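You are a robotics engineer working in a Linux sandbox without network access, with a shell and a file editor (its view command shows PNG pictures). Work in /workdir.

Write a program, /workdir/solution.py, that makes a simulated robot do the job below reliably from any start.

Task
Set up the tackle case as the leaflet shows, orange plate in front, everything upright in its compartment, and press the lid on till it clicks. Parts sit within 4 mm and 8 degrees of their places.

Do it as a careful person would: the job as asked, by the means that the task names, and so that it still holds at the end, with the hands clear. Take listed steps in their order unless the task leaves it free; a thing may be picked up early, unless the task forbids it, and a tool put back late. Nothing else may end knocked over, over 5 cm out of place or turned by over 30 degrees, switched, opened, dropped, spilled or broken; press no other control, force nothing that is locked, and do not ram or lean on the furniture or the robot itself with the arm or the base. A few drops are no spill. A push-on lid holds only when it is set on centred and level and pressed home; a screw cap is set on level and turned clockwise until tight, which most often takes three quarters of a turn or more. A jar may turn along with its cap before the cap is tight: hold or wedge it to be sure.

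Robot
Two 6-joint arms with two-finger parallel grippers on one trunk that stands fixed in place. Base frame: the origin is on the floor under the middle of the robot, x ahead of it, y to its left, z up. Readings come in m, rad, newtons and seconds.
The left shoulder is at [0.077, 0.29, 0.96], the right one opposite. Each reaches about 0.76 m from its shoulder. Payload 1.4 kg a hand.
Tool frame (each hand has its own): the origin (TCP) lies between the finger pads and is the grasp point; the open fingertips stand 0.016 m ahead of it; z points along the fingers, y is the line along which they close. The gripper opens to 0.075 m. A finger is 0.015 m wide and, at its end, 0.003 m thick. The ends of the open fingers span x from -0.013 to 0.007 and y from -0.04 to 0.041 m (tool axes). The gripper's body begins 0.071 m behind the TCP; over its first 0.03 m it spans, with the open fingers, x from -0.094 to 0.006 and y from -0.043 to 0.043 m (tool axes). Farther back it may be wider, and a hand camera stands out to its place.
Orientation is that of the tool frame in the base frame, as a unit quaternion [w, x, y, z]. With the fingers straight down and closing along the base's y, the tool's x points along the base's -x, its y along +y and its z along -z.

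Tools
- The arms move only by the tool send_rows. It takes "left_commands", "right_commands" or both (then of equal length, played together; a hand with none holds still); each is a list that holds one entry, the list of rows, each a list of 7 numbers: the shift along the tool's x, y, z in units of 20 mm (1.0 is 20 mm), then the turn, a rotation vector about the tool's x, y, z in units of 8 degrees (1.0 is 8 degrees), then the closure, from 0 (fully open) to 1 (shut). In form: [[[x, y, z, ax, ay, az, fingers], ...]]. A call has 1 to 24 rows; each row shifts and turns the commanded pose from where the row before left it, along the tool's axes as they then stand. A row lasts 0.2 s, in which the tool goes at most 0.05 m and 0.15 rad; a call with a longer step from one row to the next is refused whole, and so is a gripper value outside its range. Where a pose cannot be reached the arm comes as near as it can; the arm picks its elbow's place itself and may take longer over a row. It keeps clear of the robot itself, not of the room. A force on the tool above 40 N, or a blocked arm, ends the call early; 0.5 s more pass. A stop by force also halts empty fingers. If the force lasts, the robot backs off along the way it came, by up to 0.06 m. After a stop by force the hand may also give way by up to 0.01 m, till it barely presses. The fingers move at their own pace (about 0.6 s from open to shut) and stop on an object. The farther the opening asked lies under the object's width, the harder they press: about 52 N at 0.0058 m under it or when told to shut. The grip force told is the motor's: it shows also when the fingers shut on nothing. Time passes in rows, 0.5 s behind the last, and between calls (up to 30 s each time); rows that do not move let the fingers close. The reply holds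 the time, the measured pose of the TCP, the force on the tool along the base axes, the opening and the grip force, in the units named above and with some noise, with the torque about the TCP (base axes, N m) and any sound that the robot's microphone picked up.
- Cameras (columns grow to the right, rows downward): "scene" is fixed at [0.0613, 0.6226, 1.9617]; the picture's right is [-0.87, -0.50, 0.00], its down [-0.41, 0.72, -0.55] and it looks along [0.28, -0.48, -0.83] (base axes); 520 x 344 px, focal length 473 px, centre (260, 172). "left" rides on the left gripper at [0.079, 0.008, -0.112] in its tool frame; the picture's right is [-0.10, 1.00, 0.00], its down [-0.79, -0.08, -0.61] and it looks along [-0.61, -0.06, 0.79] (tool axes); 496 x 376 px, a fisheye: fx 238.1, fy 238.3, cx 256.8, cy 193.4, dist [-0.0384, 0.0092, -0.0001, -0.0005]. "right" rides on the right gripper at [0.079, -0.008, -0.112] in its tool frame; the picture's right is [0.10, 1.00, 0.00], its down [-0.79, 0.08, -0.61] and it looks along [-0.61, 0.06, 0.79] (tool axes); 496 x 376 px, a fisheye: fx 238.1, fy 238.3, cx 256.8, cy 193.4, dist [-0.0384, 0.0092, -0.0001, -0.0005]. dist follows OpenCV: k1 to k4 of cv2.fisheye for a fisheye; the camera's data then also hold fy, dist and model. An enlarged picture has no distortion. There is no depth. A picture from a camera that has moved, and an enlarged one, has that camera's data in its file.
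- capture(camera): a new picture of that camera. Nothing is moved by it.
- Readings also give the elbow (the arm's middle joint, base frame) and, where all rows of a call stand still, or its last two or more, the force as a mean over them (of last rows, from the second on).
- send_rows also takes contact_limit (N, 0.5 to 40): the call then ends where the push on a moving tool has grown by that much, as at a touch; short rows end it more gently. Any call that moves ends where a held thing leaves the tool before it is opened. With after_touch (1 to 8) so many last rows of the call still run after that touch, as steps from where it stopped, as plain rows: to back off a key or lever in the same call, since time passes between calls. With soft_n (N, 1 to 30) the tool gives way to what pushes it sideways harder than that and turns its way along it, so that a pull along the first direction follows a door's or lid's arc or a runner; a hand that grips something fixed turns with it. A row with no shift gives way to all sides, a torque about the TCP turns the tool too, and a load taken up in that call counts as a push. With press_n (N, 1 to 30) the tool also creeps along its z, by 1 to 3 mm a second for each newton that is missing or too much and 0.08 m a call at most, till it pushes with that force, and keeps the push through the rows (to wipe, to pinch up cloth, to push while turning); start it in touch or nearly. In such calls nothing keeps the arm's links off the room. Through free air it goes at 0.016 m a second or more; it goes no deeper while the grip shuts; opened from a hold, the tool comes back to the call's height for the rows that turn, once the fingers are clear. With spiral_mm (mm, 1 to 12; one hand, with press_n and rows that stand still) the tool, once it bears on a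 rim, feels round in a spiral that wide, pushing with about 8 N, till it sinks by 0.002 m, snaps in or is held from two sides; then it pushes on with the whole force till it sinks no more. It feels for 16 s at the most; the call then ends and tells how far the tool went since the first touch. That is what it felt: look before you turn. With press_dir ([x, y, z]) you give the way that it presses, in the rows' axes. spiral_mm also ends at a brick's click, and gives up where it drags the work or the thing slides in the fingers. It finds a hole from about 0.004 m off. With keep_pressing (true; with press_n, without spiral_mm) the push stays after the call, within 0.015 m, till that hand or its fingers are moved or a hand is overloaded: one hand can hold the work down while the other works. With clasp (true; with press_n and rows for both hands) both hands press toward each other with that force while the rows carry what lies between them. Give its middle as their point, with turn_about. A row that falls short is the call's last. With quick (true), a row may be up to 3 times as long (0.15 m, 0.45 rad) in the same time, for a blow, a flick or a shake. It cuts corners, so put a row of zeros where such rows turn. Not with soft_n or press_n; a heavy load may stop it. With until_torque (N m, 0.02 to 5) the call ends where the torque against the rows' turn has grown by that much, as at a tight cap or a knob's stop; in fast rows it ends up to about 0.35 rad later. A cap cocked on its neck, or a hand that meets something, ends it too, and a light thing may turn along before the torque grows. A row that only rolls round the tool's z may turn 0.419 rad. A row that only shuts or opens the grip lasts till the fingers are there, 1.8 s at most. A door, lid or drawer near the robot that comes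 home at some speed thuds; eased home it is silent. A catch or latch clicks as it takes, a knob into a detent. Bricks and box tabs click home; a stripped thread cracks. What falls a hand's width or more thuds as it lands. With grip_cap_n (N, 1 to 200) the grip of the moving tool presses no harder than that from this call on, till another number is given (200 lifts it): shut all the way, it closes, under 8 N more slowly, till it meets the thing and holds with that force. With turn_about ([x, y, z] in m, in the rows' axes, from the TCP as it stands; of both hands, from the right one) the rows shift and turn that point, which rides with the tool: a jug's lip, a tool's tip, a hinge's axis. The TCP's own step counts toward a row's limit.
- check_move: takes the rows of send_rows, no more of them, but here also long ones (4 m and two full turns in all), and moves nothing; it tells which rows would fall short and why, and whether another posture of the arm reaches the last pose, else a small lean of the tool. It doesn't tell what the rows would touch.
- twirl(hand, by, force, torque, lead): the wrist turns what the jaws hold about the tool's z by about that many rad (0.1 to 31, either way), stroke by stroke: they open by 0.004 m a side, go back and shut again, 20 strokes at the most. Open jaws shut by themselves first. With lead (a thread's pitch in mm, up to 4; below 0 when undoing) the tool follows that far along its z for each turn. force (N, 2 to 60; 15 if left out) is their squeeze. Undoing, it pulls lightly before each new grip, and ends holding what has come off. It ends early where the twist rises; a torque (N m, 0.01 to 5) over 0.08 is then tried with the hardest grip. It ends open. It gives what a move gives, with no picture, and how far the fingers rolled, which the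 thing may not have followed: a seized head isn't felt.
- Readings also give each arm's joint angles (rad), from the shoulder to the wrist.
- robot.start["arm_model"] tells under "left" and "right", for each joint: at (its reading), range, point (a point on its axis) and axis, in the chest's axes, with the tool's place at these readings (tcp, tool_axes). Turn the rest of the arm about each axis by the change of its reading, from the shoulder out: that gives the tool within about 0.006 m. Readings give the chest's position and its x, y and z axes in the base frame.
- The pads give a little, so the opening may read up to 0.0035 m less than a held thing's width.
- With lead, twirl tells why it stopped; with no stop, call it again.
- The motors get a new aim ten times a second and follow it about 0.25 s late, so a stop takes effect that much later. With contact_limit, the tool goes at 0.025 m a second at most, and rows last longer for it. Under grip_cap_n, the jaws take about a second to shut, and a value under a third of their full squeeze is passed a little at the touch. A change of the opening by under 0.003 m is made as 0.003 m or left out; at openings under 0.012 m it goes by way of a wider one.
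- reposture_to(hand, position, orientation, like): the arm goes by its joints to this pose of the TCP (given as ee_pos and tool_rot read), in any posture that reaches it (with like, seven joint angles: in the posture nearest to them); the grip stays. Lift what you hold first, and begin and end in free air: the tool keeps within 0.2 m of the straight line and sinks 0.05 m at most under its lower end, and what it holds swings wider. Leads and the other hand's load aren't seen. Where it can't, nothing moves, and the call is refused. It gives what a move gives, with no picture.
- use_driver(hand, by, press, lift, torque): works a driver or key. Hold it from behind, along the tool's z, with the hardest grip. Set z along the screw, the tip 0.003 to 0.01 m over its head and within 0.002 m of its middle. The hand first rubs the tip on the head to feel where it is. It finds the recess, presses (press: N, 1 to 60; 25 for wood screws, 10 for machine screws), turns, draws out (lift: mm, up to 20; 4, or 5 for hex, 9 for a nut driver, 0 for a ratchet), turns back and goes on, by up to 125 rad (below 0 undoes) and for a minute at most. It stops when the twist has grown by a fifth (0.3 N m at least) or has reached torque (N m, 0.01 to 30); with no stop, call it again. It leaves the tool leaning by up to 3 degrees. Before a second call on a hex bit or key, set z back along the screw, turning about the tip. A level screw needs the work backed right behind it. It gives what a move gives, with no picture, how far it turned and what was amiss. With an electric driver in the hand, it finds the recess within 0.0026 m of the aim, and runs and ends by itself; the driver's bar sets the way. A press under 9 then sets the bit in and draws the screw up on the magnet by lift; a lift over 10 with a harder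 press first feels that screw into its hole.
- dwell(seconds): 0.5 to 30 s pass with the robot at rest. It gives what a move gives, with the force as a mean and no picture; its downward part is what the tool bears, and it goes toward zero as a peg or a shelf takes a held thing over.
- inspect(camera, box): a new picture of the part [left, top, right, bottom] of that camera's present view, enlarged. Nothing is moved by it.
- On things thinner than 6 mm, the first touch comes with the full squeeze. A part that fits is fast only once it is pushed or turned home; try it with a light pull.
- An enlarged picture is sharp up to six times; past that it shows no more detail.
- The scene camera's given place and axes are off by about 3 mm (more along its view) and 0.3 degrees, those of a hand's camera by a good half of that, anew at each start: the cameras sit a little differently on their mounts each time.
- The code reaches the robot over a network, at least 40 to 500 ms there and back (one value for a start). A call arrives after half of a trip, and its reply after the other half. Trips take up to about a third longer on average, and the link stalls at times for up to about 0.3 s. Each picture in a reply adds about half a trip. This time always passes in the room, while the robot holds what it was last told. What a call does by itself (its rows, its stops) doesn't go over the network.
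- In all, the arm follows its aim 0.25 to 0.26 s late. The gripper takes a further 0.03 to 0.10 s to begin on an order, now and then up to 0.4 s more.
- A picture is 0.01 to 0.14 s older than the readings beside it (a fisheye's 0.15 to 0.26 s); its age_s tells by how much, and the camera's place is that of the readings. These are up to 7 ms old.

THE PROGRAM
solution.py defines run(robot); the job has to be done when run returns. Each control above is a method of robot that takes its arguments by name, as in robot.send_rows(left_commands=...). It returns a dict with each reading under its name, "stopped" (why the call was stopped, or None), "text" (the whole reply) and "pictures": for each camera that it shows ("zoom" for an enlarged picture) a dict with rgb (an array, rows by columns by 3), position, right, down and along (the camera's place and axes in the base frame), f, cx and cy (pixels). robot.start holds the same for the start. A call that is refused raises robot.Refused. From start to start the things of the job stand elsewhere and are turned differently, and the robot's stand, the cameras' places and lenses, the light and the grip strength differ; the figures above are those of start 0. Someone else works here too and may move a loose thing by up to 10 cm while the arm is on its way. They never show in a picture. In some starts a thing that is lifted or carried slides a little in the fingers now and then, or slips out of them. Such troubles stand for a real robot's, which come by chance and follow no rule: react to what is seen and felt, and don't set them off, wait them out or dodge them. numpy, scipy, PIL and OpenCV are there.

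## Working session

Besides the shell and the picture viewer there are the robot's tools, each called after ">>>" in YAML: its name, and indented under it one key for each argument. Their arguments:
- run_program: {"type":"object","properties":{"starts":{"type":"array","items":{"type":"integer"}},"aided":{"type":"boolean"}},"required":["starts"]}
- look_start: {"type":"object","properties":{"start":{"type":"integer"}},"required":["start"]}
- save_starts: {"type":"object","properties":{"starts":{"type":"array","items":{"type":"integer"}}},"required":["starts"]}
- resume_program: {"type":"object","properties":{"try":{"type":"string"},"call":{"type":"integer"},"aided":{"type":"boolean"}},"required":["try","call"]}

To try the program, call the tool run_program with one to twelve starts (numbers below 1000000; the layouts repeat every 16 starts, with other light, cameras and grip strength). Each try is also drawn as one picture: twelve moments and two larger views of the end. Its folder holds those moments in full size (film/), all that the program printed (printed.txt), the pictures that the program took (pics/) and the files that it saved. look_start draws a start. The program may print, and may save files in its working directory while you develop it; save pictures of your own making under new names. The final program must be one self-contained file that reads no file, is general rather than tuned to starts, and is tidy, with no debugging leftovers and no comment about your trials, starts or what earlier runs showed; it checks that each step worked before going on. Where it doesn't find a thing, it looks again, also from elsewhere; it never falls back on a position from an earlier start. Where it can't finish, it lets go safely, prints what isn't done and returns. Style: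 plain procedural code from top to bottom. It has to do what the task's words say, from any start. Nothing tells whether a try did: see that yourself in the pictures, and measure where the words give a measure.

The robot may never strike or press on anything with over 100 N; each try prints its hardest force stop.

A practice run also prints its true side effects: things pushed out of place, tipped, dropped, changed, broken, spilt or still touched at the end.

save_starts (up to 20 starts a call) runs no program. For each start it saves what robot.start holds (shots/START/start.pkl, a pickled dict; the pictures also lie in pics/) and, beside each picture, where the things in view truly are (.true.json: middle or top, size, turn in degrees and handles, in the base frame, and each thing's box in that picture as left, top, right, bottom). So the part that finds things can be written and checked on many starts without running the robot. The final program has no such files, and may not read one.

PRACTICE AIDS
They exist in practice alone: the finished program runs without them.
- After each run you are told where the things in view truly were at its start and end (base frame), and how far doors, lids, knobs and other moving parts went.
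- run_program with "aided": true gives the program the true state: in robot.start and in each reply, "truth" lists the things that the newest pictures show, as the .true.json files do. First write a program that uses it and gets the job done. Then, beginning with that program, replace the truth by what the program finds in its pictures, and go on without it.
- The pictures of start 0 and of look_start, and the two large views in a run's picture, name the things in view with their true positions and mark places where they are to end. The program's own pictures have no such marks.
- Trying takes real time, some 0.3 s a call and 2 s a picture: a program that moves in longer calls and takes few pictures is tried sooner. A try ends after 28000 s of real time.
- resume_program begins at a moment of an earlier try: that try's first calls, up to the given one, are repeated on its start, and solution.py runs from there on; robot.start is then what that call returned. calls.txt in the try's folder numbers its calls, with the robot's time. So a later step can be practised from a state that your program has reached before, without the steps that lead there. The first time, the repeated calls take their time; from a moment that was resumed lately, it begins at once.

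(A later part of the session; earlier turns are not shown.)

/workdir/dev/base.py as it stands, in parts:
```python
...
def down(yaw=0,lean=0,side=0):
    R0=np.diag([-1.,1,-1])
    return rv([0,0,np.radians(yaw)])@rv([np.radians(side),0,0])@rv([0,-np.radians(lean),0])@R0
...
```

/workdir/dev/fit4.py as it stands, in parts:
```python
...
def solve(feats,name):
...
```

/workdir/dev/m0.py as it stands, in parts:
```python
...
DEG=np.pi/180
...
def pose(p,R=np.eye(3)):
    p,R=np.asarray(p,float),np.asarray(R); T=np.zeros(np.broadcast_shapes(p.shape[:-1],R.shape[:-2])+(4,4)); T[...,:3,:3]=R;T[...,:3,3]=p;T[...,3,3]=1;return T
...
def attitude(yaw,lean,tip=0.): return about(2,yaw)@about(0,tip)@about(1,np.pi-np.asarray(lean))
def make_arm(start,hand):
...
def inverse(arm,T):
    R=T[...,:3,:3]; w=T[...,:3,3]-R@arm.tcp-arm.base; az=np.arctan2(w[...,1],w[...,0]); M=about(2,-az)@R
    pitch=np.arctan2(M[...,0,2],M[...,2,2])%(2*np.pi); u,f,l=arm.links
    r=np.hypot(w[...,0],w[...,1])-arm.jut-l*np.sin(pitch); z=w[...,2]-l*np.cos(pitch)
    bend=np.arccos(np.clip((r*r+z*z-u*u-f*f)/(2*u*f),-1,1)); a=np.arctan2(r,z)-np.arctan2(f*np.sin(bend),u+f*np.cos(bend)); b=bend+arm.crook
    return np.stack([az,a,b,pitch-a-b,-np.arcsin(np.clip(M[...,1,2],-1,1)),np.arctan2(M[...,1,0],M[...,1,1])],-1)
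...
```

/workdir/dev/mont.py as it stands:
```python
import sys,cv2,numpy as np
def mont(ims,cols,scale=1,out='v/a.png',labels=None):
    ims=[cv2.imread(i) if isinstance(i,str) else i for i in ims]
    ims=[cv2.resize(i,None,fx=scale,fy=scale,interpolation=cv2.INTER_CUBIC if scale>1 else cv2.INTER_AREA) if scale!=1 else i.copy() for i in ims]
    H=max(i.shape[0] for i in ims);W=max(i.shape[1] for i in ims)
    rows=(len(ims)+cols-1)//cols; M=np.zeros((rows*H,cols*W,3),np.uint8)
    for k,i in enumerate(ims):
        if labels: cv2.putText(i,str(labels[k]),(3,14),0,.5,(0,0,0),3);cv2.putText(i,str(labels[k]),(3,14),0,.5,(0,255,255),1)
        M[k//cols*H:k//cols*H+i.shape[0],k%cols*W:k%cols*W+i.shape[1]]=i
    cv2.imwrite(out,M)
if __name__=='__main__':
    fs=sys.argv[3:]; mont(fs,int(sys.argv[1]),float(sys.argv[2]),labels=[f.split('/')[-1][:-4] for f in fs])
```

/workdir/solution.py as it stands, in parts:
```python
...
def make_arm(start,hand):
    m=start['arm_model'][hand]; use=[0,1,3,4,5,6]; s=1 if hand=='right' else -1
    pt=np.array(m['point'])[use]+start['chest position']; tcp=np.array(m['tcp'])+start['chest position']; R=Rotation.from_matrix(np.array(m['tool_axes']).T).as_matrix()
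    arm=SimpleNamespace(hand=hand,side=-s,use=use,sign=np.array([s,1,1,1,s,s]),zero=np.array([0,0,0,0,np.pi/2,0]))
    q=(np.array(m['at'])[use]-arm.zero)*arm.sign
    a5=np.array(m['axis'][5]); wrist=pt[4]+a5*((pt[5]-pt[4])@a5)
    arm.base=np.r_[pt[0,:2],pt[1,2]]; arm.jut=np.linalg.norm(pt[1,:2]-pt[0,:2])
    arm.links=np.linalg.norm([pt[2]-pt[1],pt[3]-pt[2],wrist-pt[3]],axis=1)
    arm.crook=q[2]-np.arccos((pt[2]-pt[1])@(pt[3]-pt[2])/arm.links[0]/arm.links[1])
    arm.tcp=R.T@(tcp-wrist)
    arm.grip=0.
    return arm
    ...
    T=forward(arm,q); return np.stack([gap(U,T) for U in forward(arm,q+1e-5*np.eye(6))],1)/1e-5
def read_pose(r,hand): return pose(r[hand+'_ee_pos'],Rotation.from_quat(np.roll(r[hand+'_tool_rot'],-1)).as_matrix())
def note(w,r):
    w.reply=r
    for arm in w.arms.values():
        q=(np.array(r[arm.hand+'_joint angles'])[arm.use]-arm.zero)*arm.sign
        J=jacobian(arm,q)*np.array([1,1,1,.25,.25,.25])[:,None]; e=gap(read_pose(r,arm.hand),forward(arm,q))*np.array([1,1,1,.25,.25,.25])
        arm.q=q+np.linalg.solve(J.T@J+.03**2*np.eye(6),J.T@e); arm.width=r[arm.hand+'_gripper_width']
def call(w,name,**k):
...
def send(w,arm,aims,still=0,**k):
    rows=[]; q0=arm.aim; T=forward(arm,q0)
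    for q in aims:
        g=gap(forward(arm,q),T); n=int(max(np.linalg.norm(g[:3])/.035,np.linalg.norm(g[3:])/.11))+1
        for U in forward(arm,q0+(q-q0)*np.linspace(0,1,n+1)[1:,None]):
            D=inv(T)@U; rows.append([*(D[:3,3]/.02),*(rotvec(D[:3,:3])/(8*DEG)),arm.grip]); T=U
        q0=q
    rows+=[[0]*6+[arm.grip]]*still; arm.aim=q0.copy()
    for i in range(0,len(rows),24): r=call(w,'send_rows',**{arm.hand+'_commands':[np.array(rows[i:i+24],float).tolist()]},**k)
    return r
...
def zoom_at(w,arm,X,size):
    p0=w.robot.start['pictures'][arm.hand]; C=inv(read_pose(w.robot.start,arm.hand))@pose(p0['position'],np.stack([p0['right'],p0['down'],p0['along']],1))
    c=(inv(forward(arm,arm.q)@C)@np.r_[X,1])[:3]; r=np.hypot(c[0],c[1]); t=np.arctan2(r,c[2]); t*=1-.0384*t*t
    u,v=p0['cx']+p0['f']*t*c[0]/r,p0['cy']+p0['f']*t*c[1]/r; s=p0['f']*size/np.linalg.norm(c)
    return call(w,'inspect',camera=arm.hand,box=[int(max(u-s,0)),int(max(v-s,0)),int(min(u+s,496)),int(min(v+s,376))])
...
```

View /workdir/v/a.png

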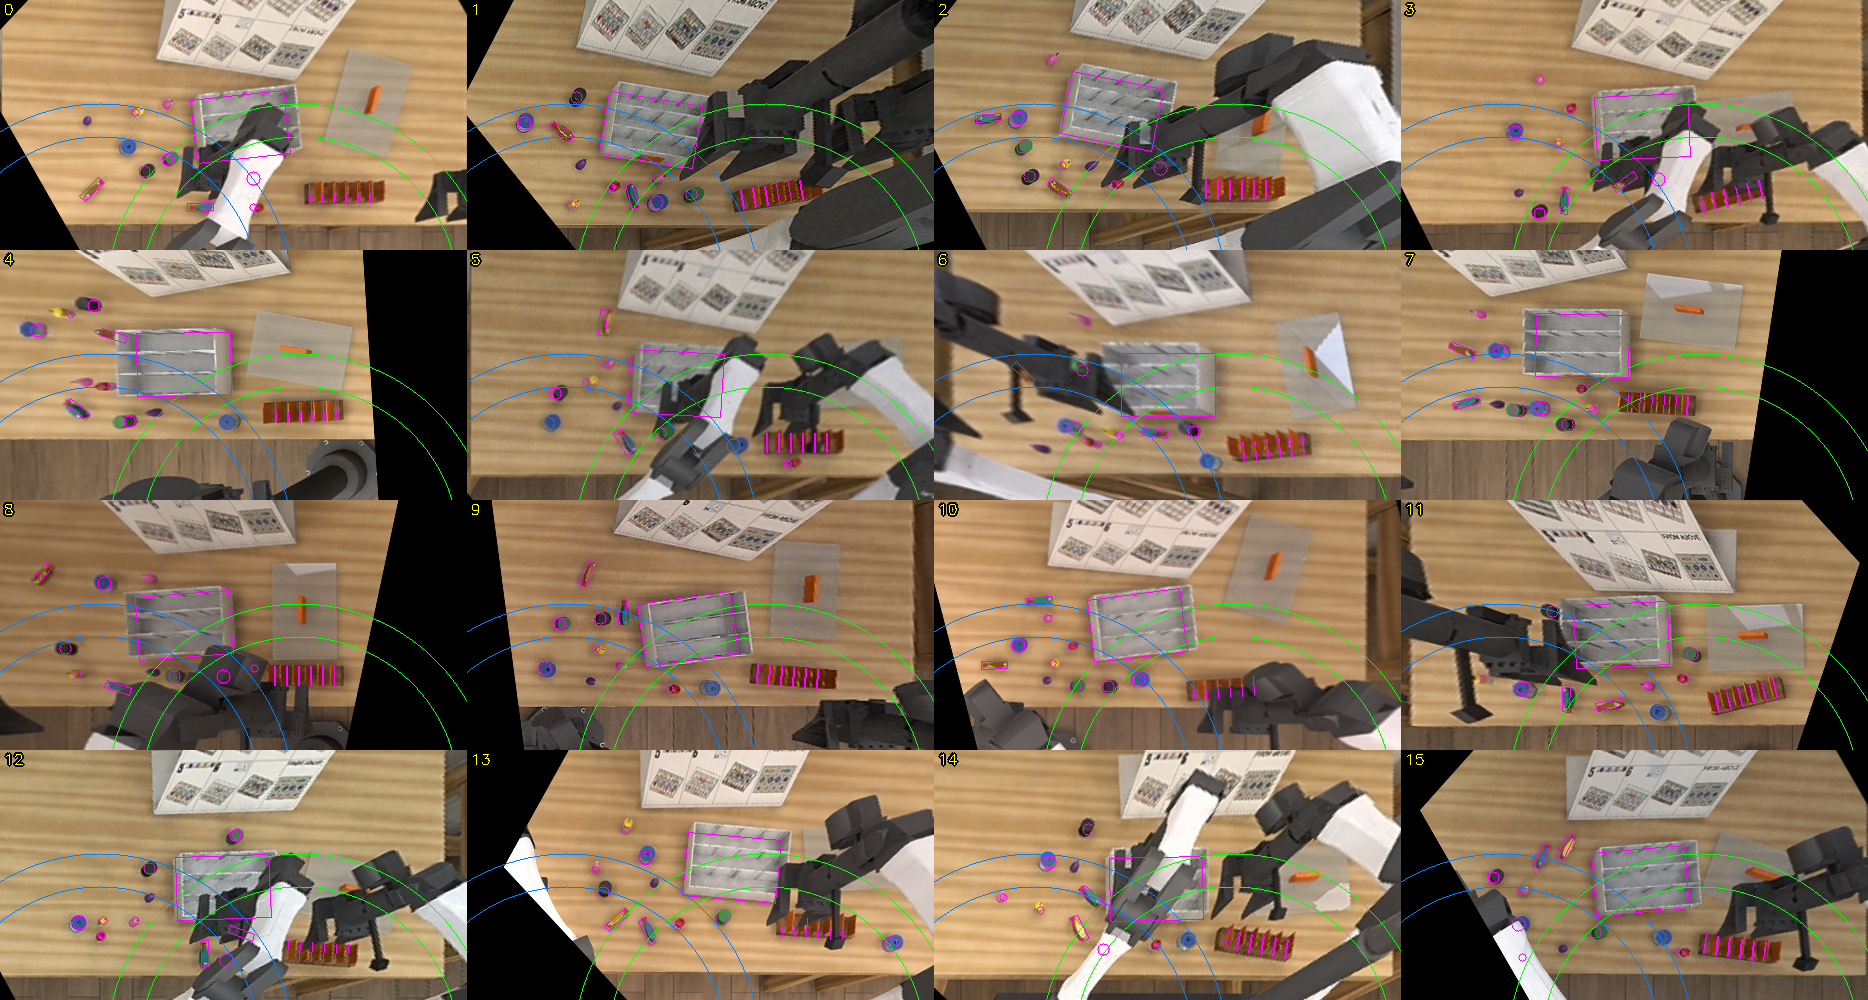

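```bash
cd /workdir; cat > dev/r1.py <<'E'
exec(open('dev/m0.py').read())
np.set_printoptions(precision=3,suppress=True,linewidth=200)
for s in (0,4,20,7):
    st=pickle.load(open(f'shots/{s}/start.pkl','rb'))
    for h in('left','right'):
        a=make_arm(st,h); print(s,h,a.base,a.jut,a.links,a.crook,a.tcp, np.array(st['chest axes'])[0])
print(np.array(st['arm_model']['left']['range']),np.array(st['arm_model']['right']['range']))
a=make_arm(st,'left')
for z in(.755,.80):
  for lean in(-20,-10,0,10,20,30,40,45,50,55,58,60):
    r=np.arange(.1,.8,.001); T=pose(np.stack([a.base[0]+r,a.base[1]+0*r,z+0*r],1),attitude(0,lean*DEG)); q=inverse(a,T)
    out=[]
    for lim in(.3,.4,.6,.8):
        ok=(q[:,2]>lim)&(np.abs(q[:,3])<1.43); out.append((r[ok].min().round(3),r[ok].max().round(3)))
    print(z,lean,np.array(out).ravel(),q[ok][-1])
E
python3 dev/r1.py
```

```text
0 left [0.06 0.3  0.96] 0.019969977466186572 [0.264 0.252 0.074] 0.24011777241556187 [ 0.044 -0.     0.166] [ 1. -0.  0.]
0 right [ 0.06 -0.3   0.96] 0.020041955992367636 [0.264 0.252 0.074] 0.2401477950210522 [ 0.044 -0.     0.166] [ 1. -0.  0.]
4 left [0.06 0.3  0.96] 0.01998324298005706 [0.264 0.252 0.074] 0.24035651751161646 [ 0.044 -0.     0.166] [ 1. -0.  0.]
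4 right [ 0.06 -0.3   0.96] 0.02000324973598042 [0.264 0.252 0.074] 0.24030452633242572 [0.044 0.    0.166] [ 1. -0.  0.]
20 left [0.06 0.3  0.96] 0.019964969321288727 [0.264 0.252 0.074] 0.24040658521264824 [0.044 0.    0.166] [1. 0. 0.]
20 right [ 0.06 -0.3   0.96] 0.01996922632452244 [0.264 0.252 0.074] 0.24026054666395313 [ 0.044 -0.     0.166] [1. 0. 0.]
7 left [0.06 0.3  0.96] 0.01999699977496623 [0.264 0.252 0.074] 0.2402254390520946 [0.044 0.    0.166] [ 1. -0.  0.]
7 right [ 0.06 -0.3   0.96] 0.019962464777677127 [0.264 0.252 0.074] 0.2400154829558192 [0.044 0.    0.166] [ 1. -0.  0.]
[[-2.583  3.019]
 [-1.536  2.059]
 [ 0.     0.   ]
 [ 0.035  3.054]
 [-1.536  1.536]
 [ 0.035  3.107]
 [-2.059  2.059]] [[-2.583  3.019]
 [-1.536  2.059]
 [ 0.     0.   ]
 [ 0.035  3.054]
 [-1.536  1.536]
 [ 0.035  3.107]
 [-2.059  2.059]]
0.755 -20 [0.1   0.395 0.1   0.395 0.1   0.395 0.1   0.392] [-0.     1.281  0.808  1.401  0.    -0.   ]
0.755 -10 [0.1   0.446 0.1   0.446 0.1   0.442 0.1   0.43 ] [-0.     1.245  0.807  1.264  0.    -0.   ]
0.755 0 [0.1   0.49  0.1   0.489 0.1   0.482 0.1   0.47 ] [-0.     1.219  0.813  1.11  -0.    -0.   ]
0.755 10 [0.1   0.532 0.1   0.531 0.1   0.524 0.1   0.513] [-0.     1.218  0.8    0.949 -0.    -0.   ]
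0.755 20 [0.1   0.575 0.1   0.574 0.1   0.567 0.1   0.555] [-0.     1.22   0.81   0.763 -0.    -0.   ]
0.755 30 [0.1   0.617 0.1   0.616 0.1   0.609 0.1   0.597] [-0.     1.242  0.808  0.567 -0.    -0.   ]
0.755 40 [0.118 0.656 0.118 0.655 0.118 0.648 0.118 0.636] [-0.     1.276  0.813  0.355 -0.    -0.   ]
0.755 45 [0.146 0.674 0.146 0.673 0.146 0.666 0.146 0.654] [-0.     1.298  0.814  0.244 -0.    -0.   ]
0.755 50 [0.239 0.691 0.239 0.69  0.239 0.683 0.239 0.671] [-0.     1.326  0.81   0.133 -0.    -0.   ]
0.755 55 [0.1   0.706 0.1   0.705 0.1   0.698 0.1   0.686] [-0.     1.354  0.812  0.016 -0.    -0.   ]
0.755 58 [0.1   0.714 0.1   0.713 0.1   0.706 0.1   0.695] [-0.     1.378  0.801 -0.05  -0.    -0.   ]
0.755 60 [0.1   0.72  0.1   0.718 0.1   0.711 0.1   0.7  ] [-0.     1.391  0.802 -0.098 -0.    -0.   ]
0.8 -20 [0.1   0.379 0.1   0.379 0.1   0.379 0.1   0.379] [-0.     1.125  0.937  1.428  0.    -0.   ]
0.8 -10 [0.1   0.435 0.1   0.435 0.1   0.435 0.1   0.426] [-0.     1.156  0.804  1.357  0.    -0.   ]
0.8 0 [0.1   0.485 0.1   0.484 0.1   0.477 0.1   0.465] [-0.     1.13   0.808  1.203 -0.    -0.   ]
0.8 10 [0.1   0.527 0.1   0.526 0.1   0.519 0.1   0.507] [-0.     1.124  0.805  1.039 -0.    -0.   ]
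0.8 20 [0.1   0.57  0.1   0.569 0.1   0.562 0.1   0.55 ] [-0.     1.131  0.805  0.857 -0.    -0.   ]
0.8 30 [0.1   0.613 0.1   0.611 0.1   0.605 0.1   0.593] [-0.     1.154  0.803  0.661 -0.    -0.   ]
0.8 40 [0.1   0.654 0.1   0.652 0.1   0.645 0.1   0.634] [-0.     1.19   0.802  0.451 -0.    -0.   ]
0.8 45 [0.105 0.673 0.105 0.671 0.105 0.665 0.105 0.653] [-0.     1.212  0.804  0.34  -0.    -0.   ]
0.8 50 [0.125 0.691 0.125 0.689 0.125 0.682 0.125 0.671] [-0.     1.239  0.803  0.227 -0.    -0.   ]
0.8 55 [0.1   0.707 0.1   0.706 0.1   0.699 0.1   0.687] [-0.     1.265  0.809  0.108 -0.    -0.   ]
0.8 58 [0.1   0.716 0.1   0.715 0.1   0.708 0.1   0.696] [-0.     1.283  0.809  0.037 -0.    -0.   ]
0.8 60 [0.1   0.722 0.1   0.72  0.1   0.714 0.1   0.702] [-0.     1.298  0.804 -0.008 -0.    -0.   ]
```

```bash
cd /workdir; mkdir -p src; cat > src/a_base.py <<'E'
"""Sets up the tackle case as the leaflet shows and presses its lid on.

Lengths are in metres. The world frame is the robot's base frame, raised so that the table top is z = 0.
The case frame has x towards the back row (the orange plate is at -x) and y to the left.
"""
from types import SimpleNamespace

import cv2
import numpy as np
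from scipy import ndimage, optimize
from scipy.spatial import ConvexHull
from scipy.spatial.transform import Rotation

DEG = np.pi / 180
inv = np.linalg.inv
norm = np.linalg.norm


class Unfinished(Exception):
    """A step could not be done."""


# ---------------------------------------------------------------- poses

def about(axis, angle):
    """Rotation matrices about a coordinate axis."""
    angle = np.asarray(angle, float)
    R = np.zeros(angle.shape + (3, 3))
    i, j = (axis + 1) % 3, (axis + 2) % 3
    R[..., axis, axis] = 1
    R[..., i, i] = R[..., j, j] = np.cos(angle)
    R[..., j, i], R[..., i, j] = np.sin(angle), -np.sin(angle)
    return R


def pose(point, R=np.eye(3)):
    point = np.asarray(point, float)
    T = np.zeros(np.broadcast_shapes(point.shape[:-1], R.shape[:-2]) + (4, 4))
    T[..., :3, :3], T[..., :3, 3], T[..., 3, 3] = R, point, 1
    return T


def flat(x, y, yaw=0.0, z=0.0):
    """Pose of something that stands level."""
    return pose(np.stack(np.broadcast_arrays(x, y, z), -1), about(2, yaw))


def nudge(step):
    """Pose from a shift and a rotation vector."""
    step = np.array(step, float)
    return pose(step[..., :3], Rotation.from_rotvec(step[..., 3:]).as_matrix())


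def offset(T):
    """Shift and rotation vector of a pose."""
    return np.concatenate([T[..., :3, 3], Rotation.from_matrix(T[..., :3, :3]).as_rotvec()], -1)


def gap(A, B):
    """Shift and turn from B to A, in world axes."""
    turn = Rotation.from_matrix(A[..., :3, :3] @ B[:3, :3].T).as_rotvec()
    return np.concatenate([A[..., :3, 3] - B[:3, 3], turn], -1)


def apply(T, points):
    return points @ np.swapaxes(T[..., :3, :3], -1, -2) + T[..., None, :3, 3]


def raised(T, height):
    return pose([0, 0, height]) @ T


def heading(T):
    return np.arctan2(T[..., 1, 0], T[..., 0, 0])


def wrap(angle, period=2 * np.pi):
    return (angle + period / 2) % period - period / 2


def attitude(yaw, lean, tip=0.0):
    """Tool axes: the fingers point down, lean towards yaw and close across it."""
    return about(2, yaw) @ about(0, tip) @ about(1, np.pi - np.asarray(lean))


def grid(*axes):
    return np.stack(np.meshgrid(*axes, indexing="ij"), -1).reshape(-1, len(axes))


# ---------------------------------------------------------------- arms

JOINTS = [0, 1, 3, 4, 5, 6]
JOINT_ZERO = np.array([0, 0, 0, 0, np.pi / 2, 0])
JOINT_LOW = np.array([-1.6, -1.0, 0.34, -1.41, -1.35, -1.93])
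JOINT_HIGH = np.array([1.6, 1.9, 2.8, 1.41, 1.35, 1.93])
FRICTION_LAG = np.array([0.003, 0.013, 0.008, 0.007, 0.007, 0.006])
FULL_OPENING = 0.075
TABLE_GUESS = 0.74

# Why an arm is not where it is read: joint offsets, sag, backlash, shift of its base, and a rest that
# wanders with the posture. One Kalman filter holds these for both arms, and the case's x, y and yaw.
OFFSETS, SAG, BACKLASH, SHIFT, WANDER = slice(0, 6), slice(6, 9), slice(9, 15), slice(15, 18), slice(18, 24)
ERROR_SPREAD = np.repeat([0.03, 0.04, 0.002, 0.003, 0.0007, 0.003], [6, 3, 6, 3, 3, 3])
CASE_STATE = slice(48, 51)


def read_pose(reply, hand):
    turn = Rotation.from_quat(np.roll(reply[hand + "_tool_rot"], -1))
    return pose(reply[hand + "_ee_pos"], turn.as_matrix())


def camera_pose(picture):
    axes = np.stack([picture["right"], picture["down"], picture["along"]], 1)
    return pose(picture["position"], Rotation.from_matrix(axes).as_matrix())


def make_arm(start, hand):
    """Link lengths and camera mount of one arm, from the robot's own description."""
    model = start["arm_model"][hand]
    side = 1 if hand == "left" else -1
    sign = np.array([-side, 1, 1, 1, -side, -side])
    point = np.array(model["point"])[JOINTS]
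    at = (np.array(model["at"])[JOINTS] - JOINT_ZERO) * sign
    axis = np.array(model["axis"][5])
    wrist = point[4] + axis * ((point[5] - point[4]) @ axis)
    bones = np.diff([point[1], point[2], point[3], wrist], axis=0)
    links = norm(bones, axis=1)
    mount = inv(read_pose(start, hand)) @ camera_pose(start["pictures"][hand])
    return SimpleNamespace(
        hand=hand, side=side, sign=sign, links=links, told_mount=mount, mount=mount,
        base=np.r_[point[0, :2], point[1, 2]] + start["chest position"], jut=norm(point[1, :2] - point[0, :2]),
        crook=at[2] - np.arccos(bones[0] @ bones[1] / links[0] / links[1]),
        tcp=np.array(model["tool_axes"]) @ (model["tcp"] - wrist), lens=start["pictures"][hand],
        errors=np.arange(24) + 12 * (1 - side), lag=np.array([-FRICTION_LAG, FRICTION_LAG]),
        q=at, aim=at, way=np.ones(6), closure=0.0, width=FULL_OPENING, in_step=False, held=None)


def link_angles(arm, q):
    return np.cumsum(q[..., 1:4], -1) - [0, arm.crook, 0]


def forward(arm, q):
    """Tool pose at joint angles q."""
    angles = link_angles(arm, q)
    out, up = arm.jut + np.sin(angles) @ arm.links, np.cos(angles) @ arm.links
    R = about(2, q[..., 0]) @ about(1, angles[..., 2]) @ about(0, q[..., 4]) @ about(2, q[..., 5])
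    wrist = arm.base + np.stack([out * np.cos(q[..., 0]), out * np.sin(q[..., 0]), up], -1)
    return pose(wrist + R @ arm.tcp, R)


def inverse(arm, T):
    """Joint angles for tool poses T; beyond reach, the elbow is straight."""
    wrist = T[..., :3, 3] - T[..., :3, :3] @ arm.tcp - arm.base
    azimuth = np.arctan2(wrist[..., 1], wrist[..., 0])
    M = about(2, -azimuth) @ T[..., :3, :3]
    pitch = np.arctan2(M[..., 0, 2], M[..., 2, 2]) % (2 * np.pi)
    upper, fore, last = arm.links
    out = np.hypot(wrist[..., 0], wrist[..., 1]) - arm.jut - last * np.sin(pitch)
    up = wrist[..., 2] - last * np.cos(pitch)
    bend = np.arccos(np.clip((out ** 2 + up ** 2 - upper ** 2 - fore ** 2) / (2 * upper * fore), -1, 1))
    shoulder = np.arctan2(out, up) - np.arctan2(fore * np.sin(bend), upper + fore * np.cos(bend))
    elbow = bend + arm.crook
    return np.stack([azimuth, shoulder, elbow, pitch - shoulder - elbow,
                     -np.arcsin(np.clip(M[..., 1, 2], -1, 1)), np.arctan2(M[..., 1, 0], M[..., 1, 1])], -1)


def joint_error(arm, q, way, errors):
    """True minus read joint angles."""
    levers = np.cumsum((np.sin(link_angles(arm, q)) * arm.links)[..., ::-1], -1)[..., ::-1]
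    sag = (errors[..., SAG] * levers) @ np.eye(6)[1:4]
    return errors[..., OFFSETS] + sag + errors[..., BACKLASH] * way


def tool_pose(w, arm, state=None):
    """Where the tool truly is."""
    errors = (w.state if state is None else state)[..., arm.errors]
    T = forward(arm, arm.q + joint_error(arm, arm.q, arm.way, errors))
    return pose(errors[..., SHIFT]) @ T @ nudge(errors[..., WANDER])


def joints_for(w, arm, T, way=0):
    """Joint readings at which the tool truly is at T."""
    errors = w.state[arm.errors]
    q = inverse(arm, pose(-errors[SHIFT]) @ T @ inv(nudge(errors[WANDER])))
    return q - joint_error(arm, q - errors[OFFSETS], way, errors)


def case_pose(w, state=None):
    return flat(*np.moveaxis((w.state if state is None else state)[..., CASE_STATE], -1, 0))


def loosen_case(w, shift, turn):
    """Admits that the case may have moved by about that much."""
    w.spread[CASE_STATE, CASE_STATE] += np.diag([shift, shift, turn]) ** 2


def take_readings(w, reply):
    """Updates both arms from a reply. The tool's pose is read finer than the joints, so it refines them."""
    weight = np.repeat([1, 0.25], 3)
    for arm in w.arms:
        q = (np.array(reply[arm.hand + "_joint angles"])[JOINTS] - JOINT_ZERO) * arm.sign
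        T = forward(arm, q)
        J = (gap(forward(arm, q + 1e-5 * np.eye(6)), T) * weight).T / 1e-5
        q += np.linalg.solve(J.T @ J + 0.001 * np.eye(6), J.T @ (gap(read_pose(reply, arm.hand), T) * weight))
        keep, wander = np.exp(-norm(q - arm.q) / 1.5), arm.errors[WANDER]
        w.state[wander] *= keep
        w.spread[wander] *= keep
        w.spread[:, wander] *= keep
        w.spread[wander, wander] += (1 - keep ** 2) * ERROR_SPREAD[WANDER] ** 2
        arm.q, arm.width = q, reply[arm.hand + "_gripper_width"]


def begin(robot):
    arms = [make_arm(robot.start, hand) for hand in ("left", "right")]
    w = SimpleNamespace(robot=robot, arms=arms, state=np.zeros(51), random=np.random.default_rng(0),
                        spread=np.diag(np.r_[ERROR_SPREAD, ERROR_SPREAD, 0.1, 0.1, 1]) ** 2)
    heights = [arm.errors[SHIFT][2] for arm in arms]
    w.state[heights] = -TABLE_GUESS
    w.spread[np.ix_(heights, heights)] += 0.005 ** 2
    take_readings(w, robot.start)
    return w


# ---------------------------------------------------------------- motion

def send(w, arm, aims, rest=1, **options):
    """Commands the arm through joint aims, then rests some rows. Tells whether it ran to the end."""
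    rows, T = [], forward(arm, arm.aim)
    for aim in np.clip(aims, JOINT_LOW, JOINT_HIGH):
        step = gap(forward(arm, aim), T)
        count = int(max(norm(step[:3]) / 0.042, norm(step[3:]) / 0.125)) + 1
        for U in forward(arm, np.linspace(arm.aim, aim, count + 1)[1:]):
            rows.append([*(offset(inv(T) @ U) / np.repeat([0.02, 8 * DEG], 3)), arm.closure])
            T = U
        arm.aim = aim
    rows += [[0] * 6 + [arm.closure]] * rest
    for part in np.array_split(np.array(rows, float), (len(rows) + 23) // 24):
        reply = w.robot.send_rows(**{arm.hand + "_commands": [part.tolist()]}, **options)
        take_readings(w, reply)
        if reply["stopped"]:
            arm.aim, arm.in_step = arm.q, False
            return False
    return True


def glide(w, arm, *targets, pace=0.03, free=True, **options):
    """Moves the tool in straight lines through true poses, aiming past each joint's friction.

    A move in free air also teaches how far each joint lags behind its aim.
    """
    aims, start, last = [], arm.q, arm.q
    for T in targets:
        way = np.where(np.abs(joints_for(w, arm, T, arm.way) - start) > 0.001,
                       np.sign(joints_for(w, arm, T, arm.way) - start), arm.way)
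        goal = np.clip(joints_for(w, arm, T, way), JOINT_LOW, JOINT_HIGH)
        A, B = forward(arm, start), forward(arm, goal)
        length = max(norm(B[:3, 3] - A[:3, 3]), 0.3 * np.abs(goal - start).max())
        share = np.sin(np.linspace(0, np.pi / 2, int(1.4 * length / pace) + 3)[1:])[:, None]
        path = forward(arm, start + share * (goal - start))
        path[:, :3, 3] = A[:3, 3] + share * (B - A)[:3, 3]
        for q in inverse(arm, path):
            moves = np.abs(q - last) > 0.001
            arm.way, last = np.where(moves, np.sign(q - last), arm.way), np.where(moves, q, last)
            aims.append(q + np.where(arm.way > 0, arm.lag[1], arm.lag[0]))
        start = goal
    before = arm.q
    done = send(w, arm, aims, **options)
    if done and free:
        sides = (arm.way > 0).astype(int), np.arange(6)
        change = np.clip(arm.aim - arm.q - arm.lag[sides], -0.01, 0.01)
        arm.lag[sides] += np.where(np.abs(arm.q - before) > 0.002, 0.6, 0.3) * change
    return done


def get_in_step(w, arm):
    """Rows are relative, so after a stop the command is pinned to a known pose again. Needs free air."""
    if not arm.in_step:
        arm.aim = np.clip(arm.q, JOINT_LOW + 0.05, JOINT_HIGH - 0.05)
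        T = forward(arm, arm.aim)
        like = np.insert(arm.aim * arm.sign + JOINT_ZERO, 2, 0)
        turn = np.roll(Rotation.from_matrix(T[:3, :3]).as_quat(), 1)
        take_readings(w, w.robot.reposture_to(hand=arm.hand, position=T[:3, 3].tolist(),
                                              orientation=turn.tolist(), like=like.tolist()))
        arm.in_step = True


def set_opening(w, arm, width):
    arm.closure = float(np.clip(1 - width / FULL_OPENING, 0, 1))
    send(w, arm, [arm.aim], rest=1)


def squeeze(w, arm, force):
    """Shuts the fingers with that force and returns the opening."""
    arm.closure = 1.0
    send(w, arm, [arm.aim], rest=3, grip_cap_n=force)
    return arm.width


E
cat > src/b_cam.py <<'E'
# ---------------------------------------------------------------- shapes

def block(x, y, z):
    return grid(x, y, z).astype(float)


def hand_parts(width):
    """The hand as convex point sets in the tool frame: two lower fingers, two upper ones, body, camera."""
    lower = [(0.007, 0.016, 0.003), (-0.005, 0.016, 0.003), (0.007, -0.024, 0.010), (-0.045, -0.024, 0.010)]
    upper = lower[2:] + [(-0.094, -0.05, 0.022), (-0.094, -0.071, 0.022), (0.007, -0.071, 0.022)]
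    parts = [np.array([[x, side * (width / 2 + y), z] for x, z, thick in profile for y in (0, thick)])
             for profile in (lower, upper) for side in (-1, 1)]
    camera = [(0.101, -0.123), (0.088, -0.106), (0.084, -0.136), (0.0, -0.11), (0.0, -0.15)]
    return parts + [block([-0.094, 0.007], [-0.045, 0.045], [-0.17, -0.068]),
                    np.array([[x, y, z] for x, z in camera for y in (-0.02, 0.02)])]


RIM, WALL, ROW, SLOT_PITCH = 0.042, 0.0029, 0.0601, 0.069
CASE_HALF = np.array([0.0916, 0.14])


def rim_points():
    """Points along the top of the case's walls, the walls' directions there, and each point's wall."""
    long_walls = grid(ROW * np.arange(-1.5, 2), np.linspace(-0.132, 0.132, 45))
    across = grid(ROW * np.arange(-1, 2), np.linspace(-0.024, 0.024, 11)).sum(1)
    ends = grid([WALL / 2 - CASE_HALF[1], CASE_HALF[1] - WALL / 2], across)[:, ::-1]
    wall = np.repeat(np.arange(6), [45] * 4 + [33] * 2)
    return np.c_[np.vstack([long_walls, ends]), np.full(len(wall), RIM)], np.eye(3)[(wall < 4) * 1], wall


# ---------------------------------------------------------------- pictures

def pixels(lens, points):
    """Pixels of points in the camera's frame."""
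    sideways, depth = points[..., :2], points[..., 2:]
    if lens.get("model") != "fisheye":
        return [lens["cx"], lens["cy"]] + lens["f"] * sideways / np.maximum(depth, 1e-3)
    radius = norm(sideways, axis=-1, keepdims=True) + 1e-12
    angle = np.minimum(np.arctan2(radius, depth), 1.6)
    angle = angle * np.polyval([*lens["dist"][::-1], 1], angle ** 2)
    return [lens["cx"], lens["cy"]] + sideways / radius * angle * [lens["f"], lens["fy"]]


def project(view, points):
    return pixels(view.lens, apply(inv(view.pose), points))


def sample(image, uv):
    uv = (uv - 0.5).astype(np.float32)
    return cv2.remap(image, uv[..., 0], uv[..., 1], cv2.INTER_LINEAR, borderMode=cv2.BORDER_REPLICATE)


def cover(view, parts, margin=0):
    """Mask of the picture that convex point sets hide."""
    mask = np.zeros(view.rgb.shape[:2], np.uint8)
    for part in parts:
        edges = np.linspace(part[:, None], part[None], 5).reshape(-1, 3) if len(part) < 20 else part
        corners = np.clip(project(view, edges), -3000, 3000).astype(np.int32)
        cv2.fillConvexPoly(mask, cv2.convexHull(corners), 1)
    return cv2.dilate(mask, np.ones((2 * margin + 1,) * 2, np.uint8))


def snap(w, arm, target=None, radius=0.05):
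    """A picture from a hand's camera; with a target point, an enlarged one of that radius around it."""
    tool = tool_pose(w, arm)
    if target is None:
        picture = w.robot.capture(camera=arm.hand)["pictures"][arm.hand]
    else:
        seen = apply(inv(tool @ arm.mount), target[None])[0]
        half = min(arm.lens["f"] * radius / norm(seen), 150)
        middle = np.clip(pixels(arm.lens, seen), half, np.array(arm.lens["rgb"].shape[1::-1]) - half)
        box = [int(v) for v in (*(middle - half), *(middle + half))]
        picture = w.robot.inspect(camera=arm.hand, box=box)["pictures"]["zoom"]
    view = SimpleNamespace(arm=arm, lens=picture, rgb=picture["rgb"], pose=tool @ arm.mount)
    view.blind = cover(view, [apply(tool, part) for part in hand_parts(arm.width)[:5]], int(picture["f"] / 80))
    if target is None:
        v, u = np.indices(view.blind.shape)
        view.blind[np.hypot(u - picture["cx"], v - picture["cy"]) > 1.01 * picture["f"]] = 1
    view.blind[:2] = view.blind[-2:] = view.blind[:, :2] = view.blind[:, -2:] = 1
    return view


# ---------------------------------------------------------------- the case as a calibration target

def rim_profiles(view, grey, T, reach):
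    """Looks across each visible rim point for a bright stripe, with the case at T in the camera's frame.

    Returns the steps across (pixels), the stripe's strength there, how a nudge of the case moves each
    point across, and each point's wall.
    """
    points, along, wall = rim_points()
    uv = pixels(view.lens, apply(T, points))
    rates = np.stack([pixels(view.lens, apply(T, points + 1e-5 * e)) - uv for e in np.eye(3)], 1) / 1e-5
    normal = (rates * along[..., None]).sum(1)[:, ::-1] * [-1, 1]
    normal /= norm(normal, axis=1, keepdims=True) + 1e-9
    rates = (rates * normal[:, None]).sum(2)
    half = np.maximum(np.abs((rates[:, :2] * along[:, 1::-1]).sum(1)) * WALL / 2, 0.7)[:, None]
    steps = np.arange(-reach, reach + 0.01, 0.25 if reach < 4 else 0.5)
    rise, fall = [sample(grey, uv[:, None] + normal[:, None] * (steps + side * (half - 0.7))[..., None])
                  - sample(grey, uv[:, None] + normal[:, None] * (steps + side * (half + 0.7))[..., None])
                  for side in (-1, 1)]
    seen = (sample(view.blind, uv[:, None])[:, 0] == 0) & (apply(T, points)[:, 2] > 0.02)
    return steps, rise[seen], fall[seen], np.c_[rates, np.cross(points, rates)][seen], wall[seen]


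def fit_rim(w, view, T, spread):
    """Fits the rim of the case to a picture, from pose T in the camera's frame with that covariance.

    Returns the pose, its information matrix, and the share of each wall that agrees (nan: not in view).
    """
    grey = cv2.GaussianBlur(np.log(view.rgb[..., 1:].mean(2, dtype=np.float32) + 10), (0, 0), 0.6)
    root, J = np.linalg.cholesky(spread), rim_profiles(view, grey, T, 1)[3]
    if len(J) < 40:
        return T, np.zeros((6, 6)), np.full(6, np.nan)
    reach = int(np.clip(2.5 * np.percentile(norm(J @ root, axis=1), 80), 5, 60))
    steps, rise, fall, J, _ = rim_profiles(view, grey, T, reach)
    stripe = np.clip(rise + fall + np.minimum(rise, fall), 0, 0.3)
    guesses = w.random.normal(size=(3000, 6))
    for stage in range(9):
        blurred = ndimage.gaussian_filter1d(stripe, max(reach / 2 * 0.62 ** stage, 0.8), axis=1)
        blurred[:, [0, -1]] = 0
        index = np.clip(np.rint(2 * (guesses @ (J @ root).T + reach)).astype(int), 0, len(steps) - 1)
        score = blurred[np.arange(len(J)), index].mean(1) * np.exp(-0.01 * (guesses ** 2).sum(1))
        best = guesses[np.argsort(-score)[:40]]
        a, b, c = best[w.random.integers(0, 40, (3, 600))]
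        guesses = np.vstack([best, a + 0.6 * (b - c) + w.random.normal(size=a.shape) * 0.1 * 0.6 ** stage])
    prior, start, T = inv(spread), T, T @ nudge(root @ best[0])
    for reach in (3.5, 2.5, 2, 1.5, 1.5):
        steps, rise, fall, J, wall = rim_profiles(view, grey, T, reach)
        peak = np.clip((rise + fall).argmax(1), 1, len(steps) - 2)
        left, top, right = np.take_along_axis(rise + fall, peak[:, None] + [-1, 0, 1], 1).T
        miss = steps[peak] + np.clip((left - right) / np.minimum(left - 2 * top + right, -1e-9), -2, 2) / 8
        trust = np.clip(top / 0.15, 0, 1) ** 2 * (np.abs(steps[peak]) < reach - 0.3)
        step = np.zeros(6)
        for _ in range(5):
            weight = 4 * trust / (1 + ((miss - J @ step) / 0.4) ** 2)
            information = J.T @ (J * weight[:, None])
            step = np.linalg.solve(information + prior, J.T @ (weight * miss) - prior @ offset(inv(start) @ T))
        T = T @ nudge(step)
    agrees = (np.abs(miss - J @ step) < 0.7) & (trust > 0.2)
    return T, information, np.array([agrees[wall == k].mean() if (wall == k).sum() > 9 else np.nan for k in range(6)])


def case_from_camera(w, arm, state):
    return inv(tool_pose(w, arm, state) @ arm.mount) @ case_pose(w, state)


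def case_slopes(w, arm, T, state):
    """How far the case as predicted lies from T (camera's frame), and how that changes with the state."""
    misses = offset(inv(T) @ case_from_camera(w, arm, np.vstack([state, state + 1e-6 * np.eye(len(state))])))
    return misses[0], (misses[1:] - misses[0]).T / 1e-6


def rim_holds(shares):
    """Whether a fit is borne out by enough walls to pin the case down."""
    seen = shares[~np.isnan(shares)]
    return len(seen) > 2 and np.sum(shares[:4] > 0.3) > 1 and np.any(shares[4:] > 0.25) and np.mean(seen) > 0.45


def track_case(w, view):
    """Corrects the arm's errors and the case's place from a picture. Tells whether the case was seen."""
    arm = view.arm
    T = case_from_camera(w, arm, w.state)
    H = case_slopes(w, arm, T, w.state)[1]
    T, information, shares = fit_rim(w, view, T, 2 * H @ w.spread @ H.T + np.diag(np.repeat([0.001, 0.002], 3)) ** 2)
    view.shares = shares
    if not rim_holds(shares):
        return False
    noise = 2 * inv(information + np.eye(6)) + np.diag(np.repeat([0.0001, 0.0007], 3)) ** 2
    state = w.state
    for _ in range(3):
        miss, H = case_slopes(w, arm, T, state)
        gain = w.spread @ H.T @ inv(H @ w.spread @ H.T + noise)
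        state = w.state - gain @ (miss + H @ (w.state - state))
    keep = np.eye(len(state)) - gain @ H
    w.state, w.spread = state, keep @ w.spread @ keep.T + gain @ noise @ gain.T
    view.pose = tool_pose(w, arm) @ arm.mount
    return True


E
cat > dev/hooks.py <<'E'


# ================= dev hooks
import pickle, time, traceback
np.set_printoptions(precision=3,suppress=True,linewidth=220)
class Tap:
    def __init__(s,robot): s.r=robot; s.start=robot.start; s.Refused=robot.Refused; s.log=[]; s.w=None; s.truth=robot.start.get('truth'); s.npic=0
    def __getattr__(s,name):
        def f(**k):
            r=getattr(s.r,name)(**k); r2=dict(r)
            if r.get('pictures'):
                s.npic+=1; r2['pictures']={c:{**p,'rgb':cv2.imencode('.png',p['rgb'])[1]} for c,p in r['pictures'].items()}
            if 'truth' in r: s.truth=r['truth']
            if r.get('stopped'): print('STOP',len(s.log),r['stopped'])
            w=s.w
            s.log.append((name,k,r2,None if w is None else dict(state=w.state.copy(),arms=[{k:getattr(a,k) for k in('q','aim','way','width','mount','closure')} for a in w.arms]))); return r
        return f
    def save(s): pickle.dump((s.start,s.log),open('log.pkl','wb'))
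def at(p,yaw=0,lean=0,tip=0): return pose(p,attitude(yaw*DEG,lean*DEG,tip*DEG))
_begin=begin
def begin(robot):
    w=_begin(robot); robot.w=w; return w
_run=globals().get('run')
def run(robot):
    t=Tap(robot)
    try: (globals().get('exp') or _run)(t)
    except Exception: print(traceback.format_exc()[-1500:])
    finally: t.save()
E
cat > dev/x1.py <<'E'
def exp(robot):
    w=begin(robot); L,R=w.arms
    c=[t for t in robot.truth if t['name']=='tackle case'][0]
    w.state[CASE_STATE]=[*c['centre'][:2],(c['yaw']+90)*DEG]; w.spread[CASE_STATE,CASE_STATE]=np.diag([.005,.005,.02])**2
    for a in w.arms: get_in_step(w,a); glide(w,a,at([.28,.42*a.side,.26],10*a.side,0))
    for a in (R,L):
        s=a.side; out=[]
        for p in (([.33,.38*s,.27],0,0),([.50,.36*s,.27],0,25),([.46,.1*s,.27],-25*s,20),([.36,.05*s,.24],-25*s,0)):
            glide(w,a,at(*p)); v=snap(w,a); out.append(int(track_case(w,v)))
        snap(w,a,apply(tool_pose(w,a),np.array([[0,0,.016]]))[0],.05)
        for yaw,lean,h in((-20*s,25,.15),(-60*s,20,.12),(20*s,30,.12),(-35*s,42,.2)):
            P=w.state[CASE_STATE]; T=at([min(P[0],.56),P[1]+.07*s,h],yaw,lean); glide(w,a,T); e=gap(tool_pose(w,a),T); T0=tool_pose(w,a); v=snap(w,a); ok=track_case(w,v)
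            print(a.hand[0],ok,v.shares.round(1),(gap(tool_pose(w,a),T0)*1000).round(1))
        if s>0:
            glide(w,a,at([.6,.05,.25],-25,42)); snap(w,a); snap(w,a,np.array([.87,-.13,.08]),.22)
        print(out,(w.state[a.errors][:18]*1000).round(0))
        glide(w,a,at([.28,.42*s,.26],10*s,0))
E
cat > dev/mk.sh <<'E'
#!/bin/sh
cd /workdir; cat src/[a-z]_*.py dev/hooks.py "$@" > solution.py; python3 -c "import ast;ast.parse(open('solution.py').read())"
E
chmod +x dev/mk.sh; dev/mk.sh dev/x1.py
```

```text
(no output)
```

>>> run_program:
  starts: [17]
  aided: true

```text
start 17: the program ran to its end; ended at 80 s after 45 calls; force stops 1, the hardest at 40 N; side effects: none; picture: runs/013_start17/film.png
truly, at the start (base frame, m): tackle case middle [0.56, 0.048, 0.761], turned -99.0 degrees; divider middle [0.351, -0.227, 0.766], turned -81.0 degrees; divider middle [0.357, -0.262, 0.766], turned -81.0 degrees; divider middle [0.362, -0.298, 0.766], turned -81.0 degrees; divider middle [0.368, -0.333, 0.766], turned -81.0 degrees; divider middle [0.374, -0.369, 0.766], turned -81.0 degrees; divider middle [0.38, -0.404, 0.766], turned -81.0 degrees; gold jigging lure middle [0.557, 0.316, 0.748], turned -128.0 degrees; teal jigging lure middle [0.362, 0.104, 0.748], turned 16.0 degrees; green bait pot middle [0.365, -0.073, 0.752], turned 54.0 degrees; blue line spool middle [0.581, 0.428, 0.749], turned -115.0 degrees; blue line spool middle [0.343, 0.032, 0.749], turned -170.0 degrees; black bait pot middle [0.656, 0.272, 0.752], turned -35.0 degrees; red bobber middle [0.387, 0.167, 0.757], turned -113.0 degrees; yellow bobber middle [0.337, 0.284, 0.757], turned -26.0 degrees; pink depth weight middle [0.413, 0.027,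 0.755], turned 9.0 degrees
truly, at the end (base frame, m): tackle case middle [0.56, 0.048, 0.761], turned -99.0 degrees; divider middle [0.351, -0.227, 0.766], turned -81.0 degrees; divider middle [0.357, -0.262, 0.766], turned -81.0 degrees; divider middle [0.362, -0.298, 0.766], turned -81.0 degrees; divider middle [0.368, -0.333, 0.766], turned -81.0 degrees; divider middle [0.374, -0.369, 0.766], turned -81.0 degrees; divider middle [0.38, -0.404, 0.766], turned -81.0 degrees; gold jigging lure middle [0.557, 0.316, 0.748], turned -128.0 degrees; teal jigging lure middle [0.362, 0.104, 0.748], turned 16.0 degrees; green bait pot middle [0.365, -0.073, 0.752], turned 54.0 degrees; blue line spool middle [0.581, 0.428, 0.749], turned -115.0 degrees; blue line spool middle [0.343, 0.032, 0.749], turned -170.0 degrees; black bait pot middle [0.656, 0.272, 0.752], turned -35.0 degrees; red bobber middle [0.387, 0.167, 0.757], turned -113.0 degrees; yellow bobber middle [0.337, 0.284, 0.757], turned -26.0 degrees; pink depth weight middle [0.413, 0.027, 0.755], turned 9.0 degrees
r True [1. 1. 1. 1. 0. 1.] [ 0.4 -2.9  6.1 -9.3 -3.2  5. ]
STOP 15 stopped in row 10 (right hand): the force on the tool passed its limit at 40 N (the readings are from after the stop); the commanded pose is now the measured one
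r False [0.  0.  0.1 0.2 0.  nan] [0. 0. 0. 0. 0. 0.]
r False [nan  1.  1.  1.  0.  0.] [0. 0. 0. 0. 0. 0.]
r True [ 1.  1.  1.  1. nan  1.] [ 2.6 -0.3 -1.  -5.3 -1.5 -0.6]
[1, 1, 1, 0] [  -4.   62.   -1.   47.    9.  -44.  -36.   14.   24.    2.   -1.   -1.   -4.    1.    4.    3.    2. -731.]
l True [1. 1. 1. 1. 1. 1.] [-0.5 -2.8  0.9 -1.8 -2.7 -4.8]
l True [1.  1.  1.  0.9 1.  1. ] [-0.8 -0.2 -0.5  2.5  0.4 -0.4]
l True [1.  1.  1.  1.  nan 0.6] [ 0.8 -0.9  0.6  1.  -2.4 -3.6]
l True [1. 1. 1. 1. 1. 1.] [-0.3  0.5 -1.5  1.2  2.5  1.1]
[1, 1, 1, 1] [   3.   -6.   -7.   60.   19.   12.   33.   74.   74.   -2.   -0.   -1.   -1.   -2.   -0.    3.   -1. -734.]
```

```bash
cd /workdir; cat > dev/lib.py <<'E'
import sys,glob,pickle,json,time
sys.path.insert(0,'/workdir/dev')
for _f in sorted(glob.glob('/workdir/src/[a-z]_*.py')): exec(compile(open(_f).read(),_f,'exec'))
from mont import mont
np.set_printoptions(precision=3,suppress=True,linewidth=220)
def rundir(n): return glob.glob(f'/workdir/runs/{int(n):03d}_*')[0]
def load(n): return pickle.load(open(rundir(n)+'/log.pkl','rb'))
def world_at(st,entry):
    w=begin(SimpleNamespace(start=st)); s=entry[3]; w.state=s['state'].copy()
    for a,d in zip(w.arms,s['arms']): a.__dict__.update(d)
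    return w
def view_at(st,entry):
    w=world_at(st,entry); p=dict(list(entry[2]['pictures'].values())[0]); p['rgb']=cv2.imdecode(p['rgb'],1)
    arm=w.arms[entry[1]['camera']=='right']
    w.robot=SimpleNamespace(capture=lambda **k:{'pictures':{arm.hand:p}},inspect=lambda **k:{'pictures':{'zoom':p}})
    return w,snap(w,arm,None if entry[0]=='capture' else np.array([.5,0,0]))
def pics(log): return [i for i,e in enumerate(log) if e[0] in('capture','inspect')]
def bgr(v): return v.rgb[...,::-1].copy()
def dots(im,uv,c=(0,0,255),r=0):
    for u,v in np.asarray(uv).reshape(-1,2):
        if abs(u)<5000 and abs(v)<5000: cv2.circle(im,(int(u),int(v)),r,c,-1)
    return im
E
cat > dev/t.py <<'E'
from lib import *
st,log=load(13)
for i in range(12,22):
    n,k,r,s=log[i]
    if n=='send_rows': print(i,len(list(k.values())[0][0]),r['right_ee_pos'],r['right_ft_force'],r['right_joint angles'],r['left_ee_pos'],r['stopped'] and r['text'][:300])
ims=[]
for i in pics(log)[:9]:
    w,v=view_at(st,log[i]); 
    if i+1<len(log): w.state=log[i+1][3]['state']; v.pose=tool_pose(w,v.arm)@v.arm.mount
    im=dots(bgr(v),project(v,apply(case_pose(w),rim_points()[0]))); im[(v.blind>0)&(cv2.erode(v.blind,np.ones((3,3),np.uint8))==0)]=255; ims.append(im[:376])
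mont(ims,3,labels=pics(log))
E
python3 dev/t.py
```

```text
13 12 [0.5619, -0.0188, 0.9148] [-6.0, -3.7, -1.5] [0.513, 0.983, 0.0, 0.679, 0.941, 1.627, 0.185] [0.2791, 0.4204, 0.9974] None
15 12 [0.5198, -0.0392, 0.8242] [-3.2, -1.0, -5.4] [0.503, 1.21, 0.0, 0.541, 1.183, 1.428, -0.398] [0.2793, 0.4202, 0.9974] time: 27.0
left_ee_pos: [0.2793, 0.4202, 0.9974]
left_tool_rot: [-0.004, -0.087, 0.996, 0.003]
left_ft_force: [0.4, -0.3, 0.0]
left_ft_torque: [0.01, -0.05, 0.01]
left_gripper_width: 0.075
left_finger_force: 0.1
left_joint angles: [-0.447, 0.082, 0.0, 1.674, 1.391, 1.58, -0.272]
left_elbow: [0.097, 
17 20 [0.5728, -0.0102, 0.9113] [-1.4, -0.7, 0.5] [0.567, 0.97, 0.0, 0.749, 0.885, 1.957, 0.874] [0.2793, 0.4202, 0.9974] None
19 16 [0.5592, -0.0182, 0.9876] [1.1, 0.7, -0.2] [0.487, 0.559, 0.0, 1.306, 0.374, 1.466, -0.042] [0.2793, 0.4203, 0.9974] None
21 13 [0.3584, -0.322, 0.9975] [4.7, 0.1, 1.6] [-0.091, -0.073, 0.0, 1.829, 1.012, 1.525, -0.059] [0.2793, 0.4203, 0.9974] None
```

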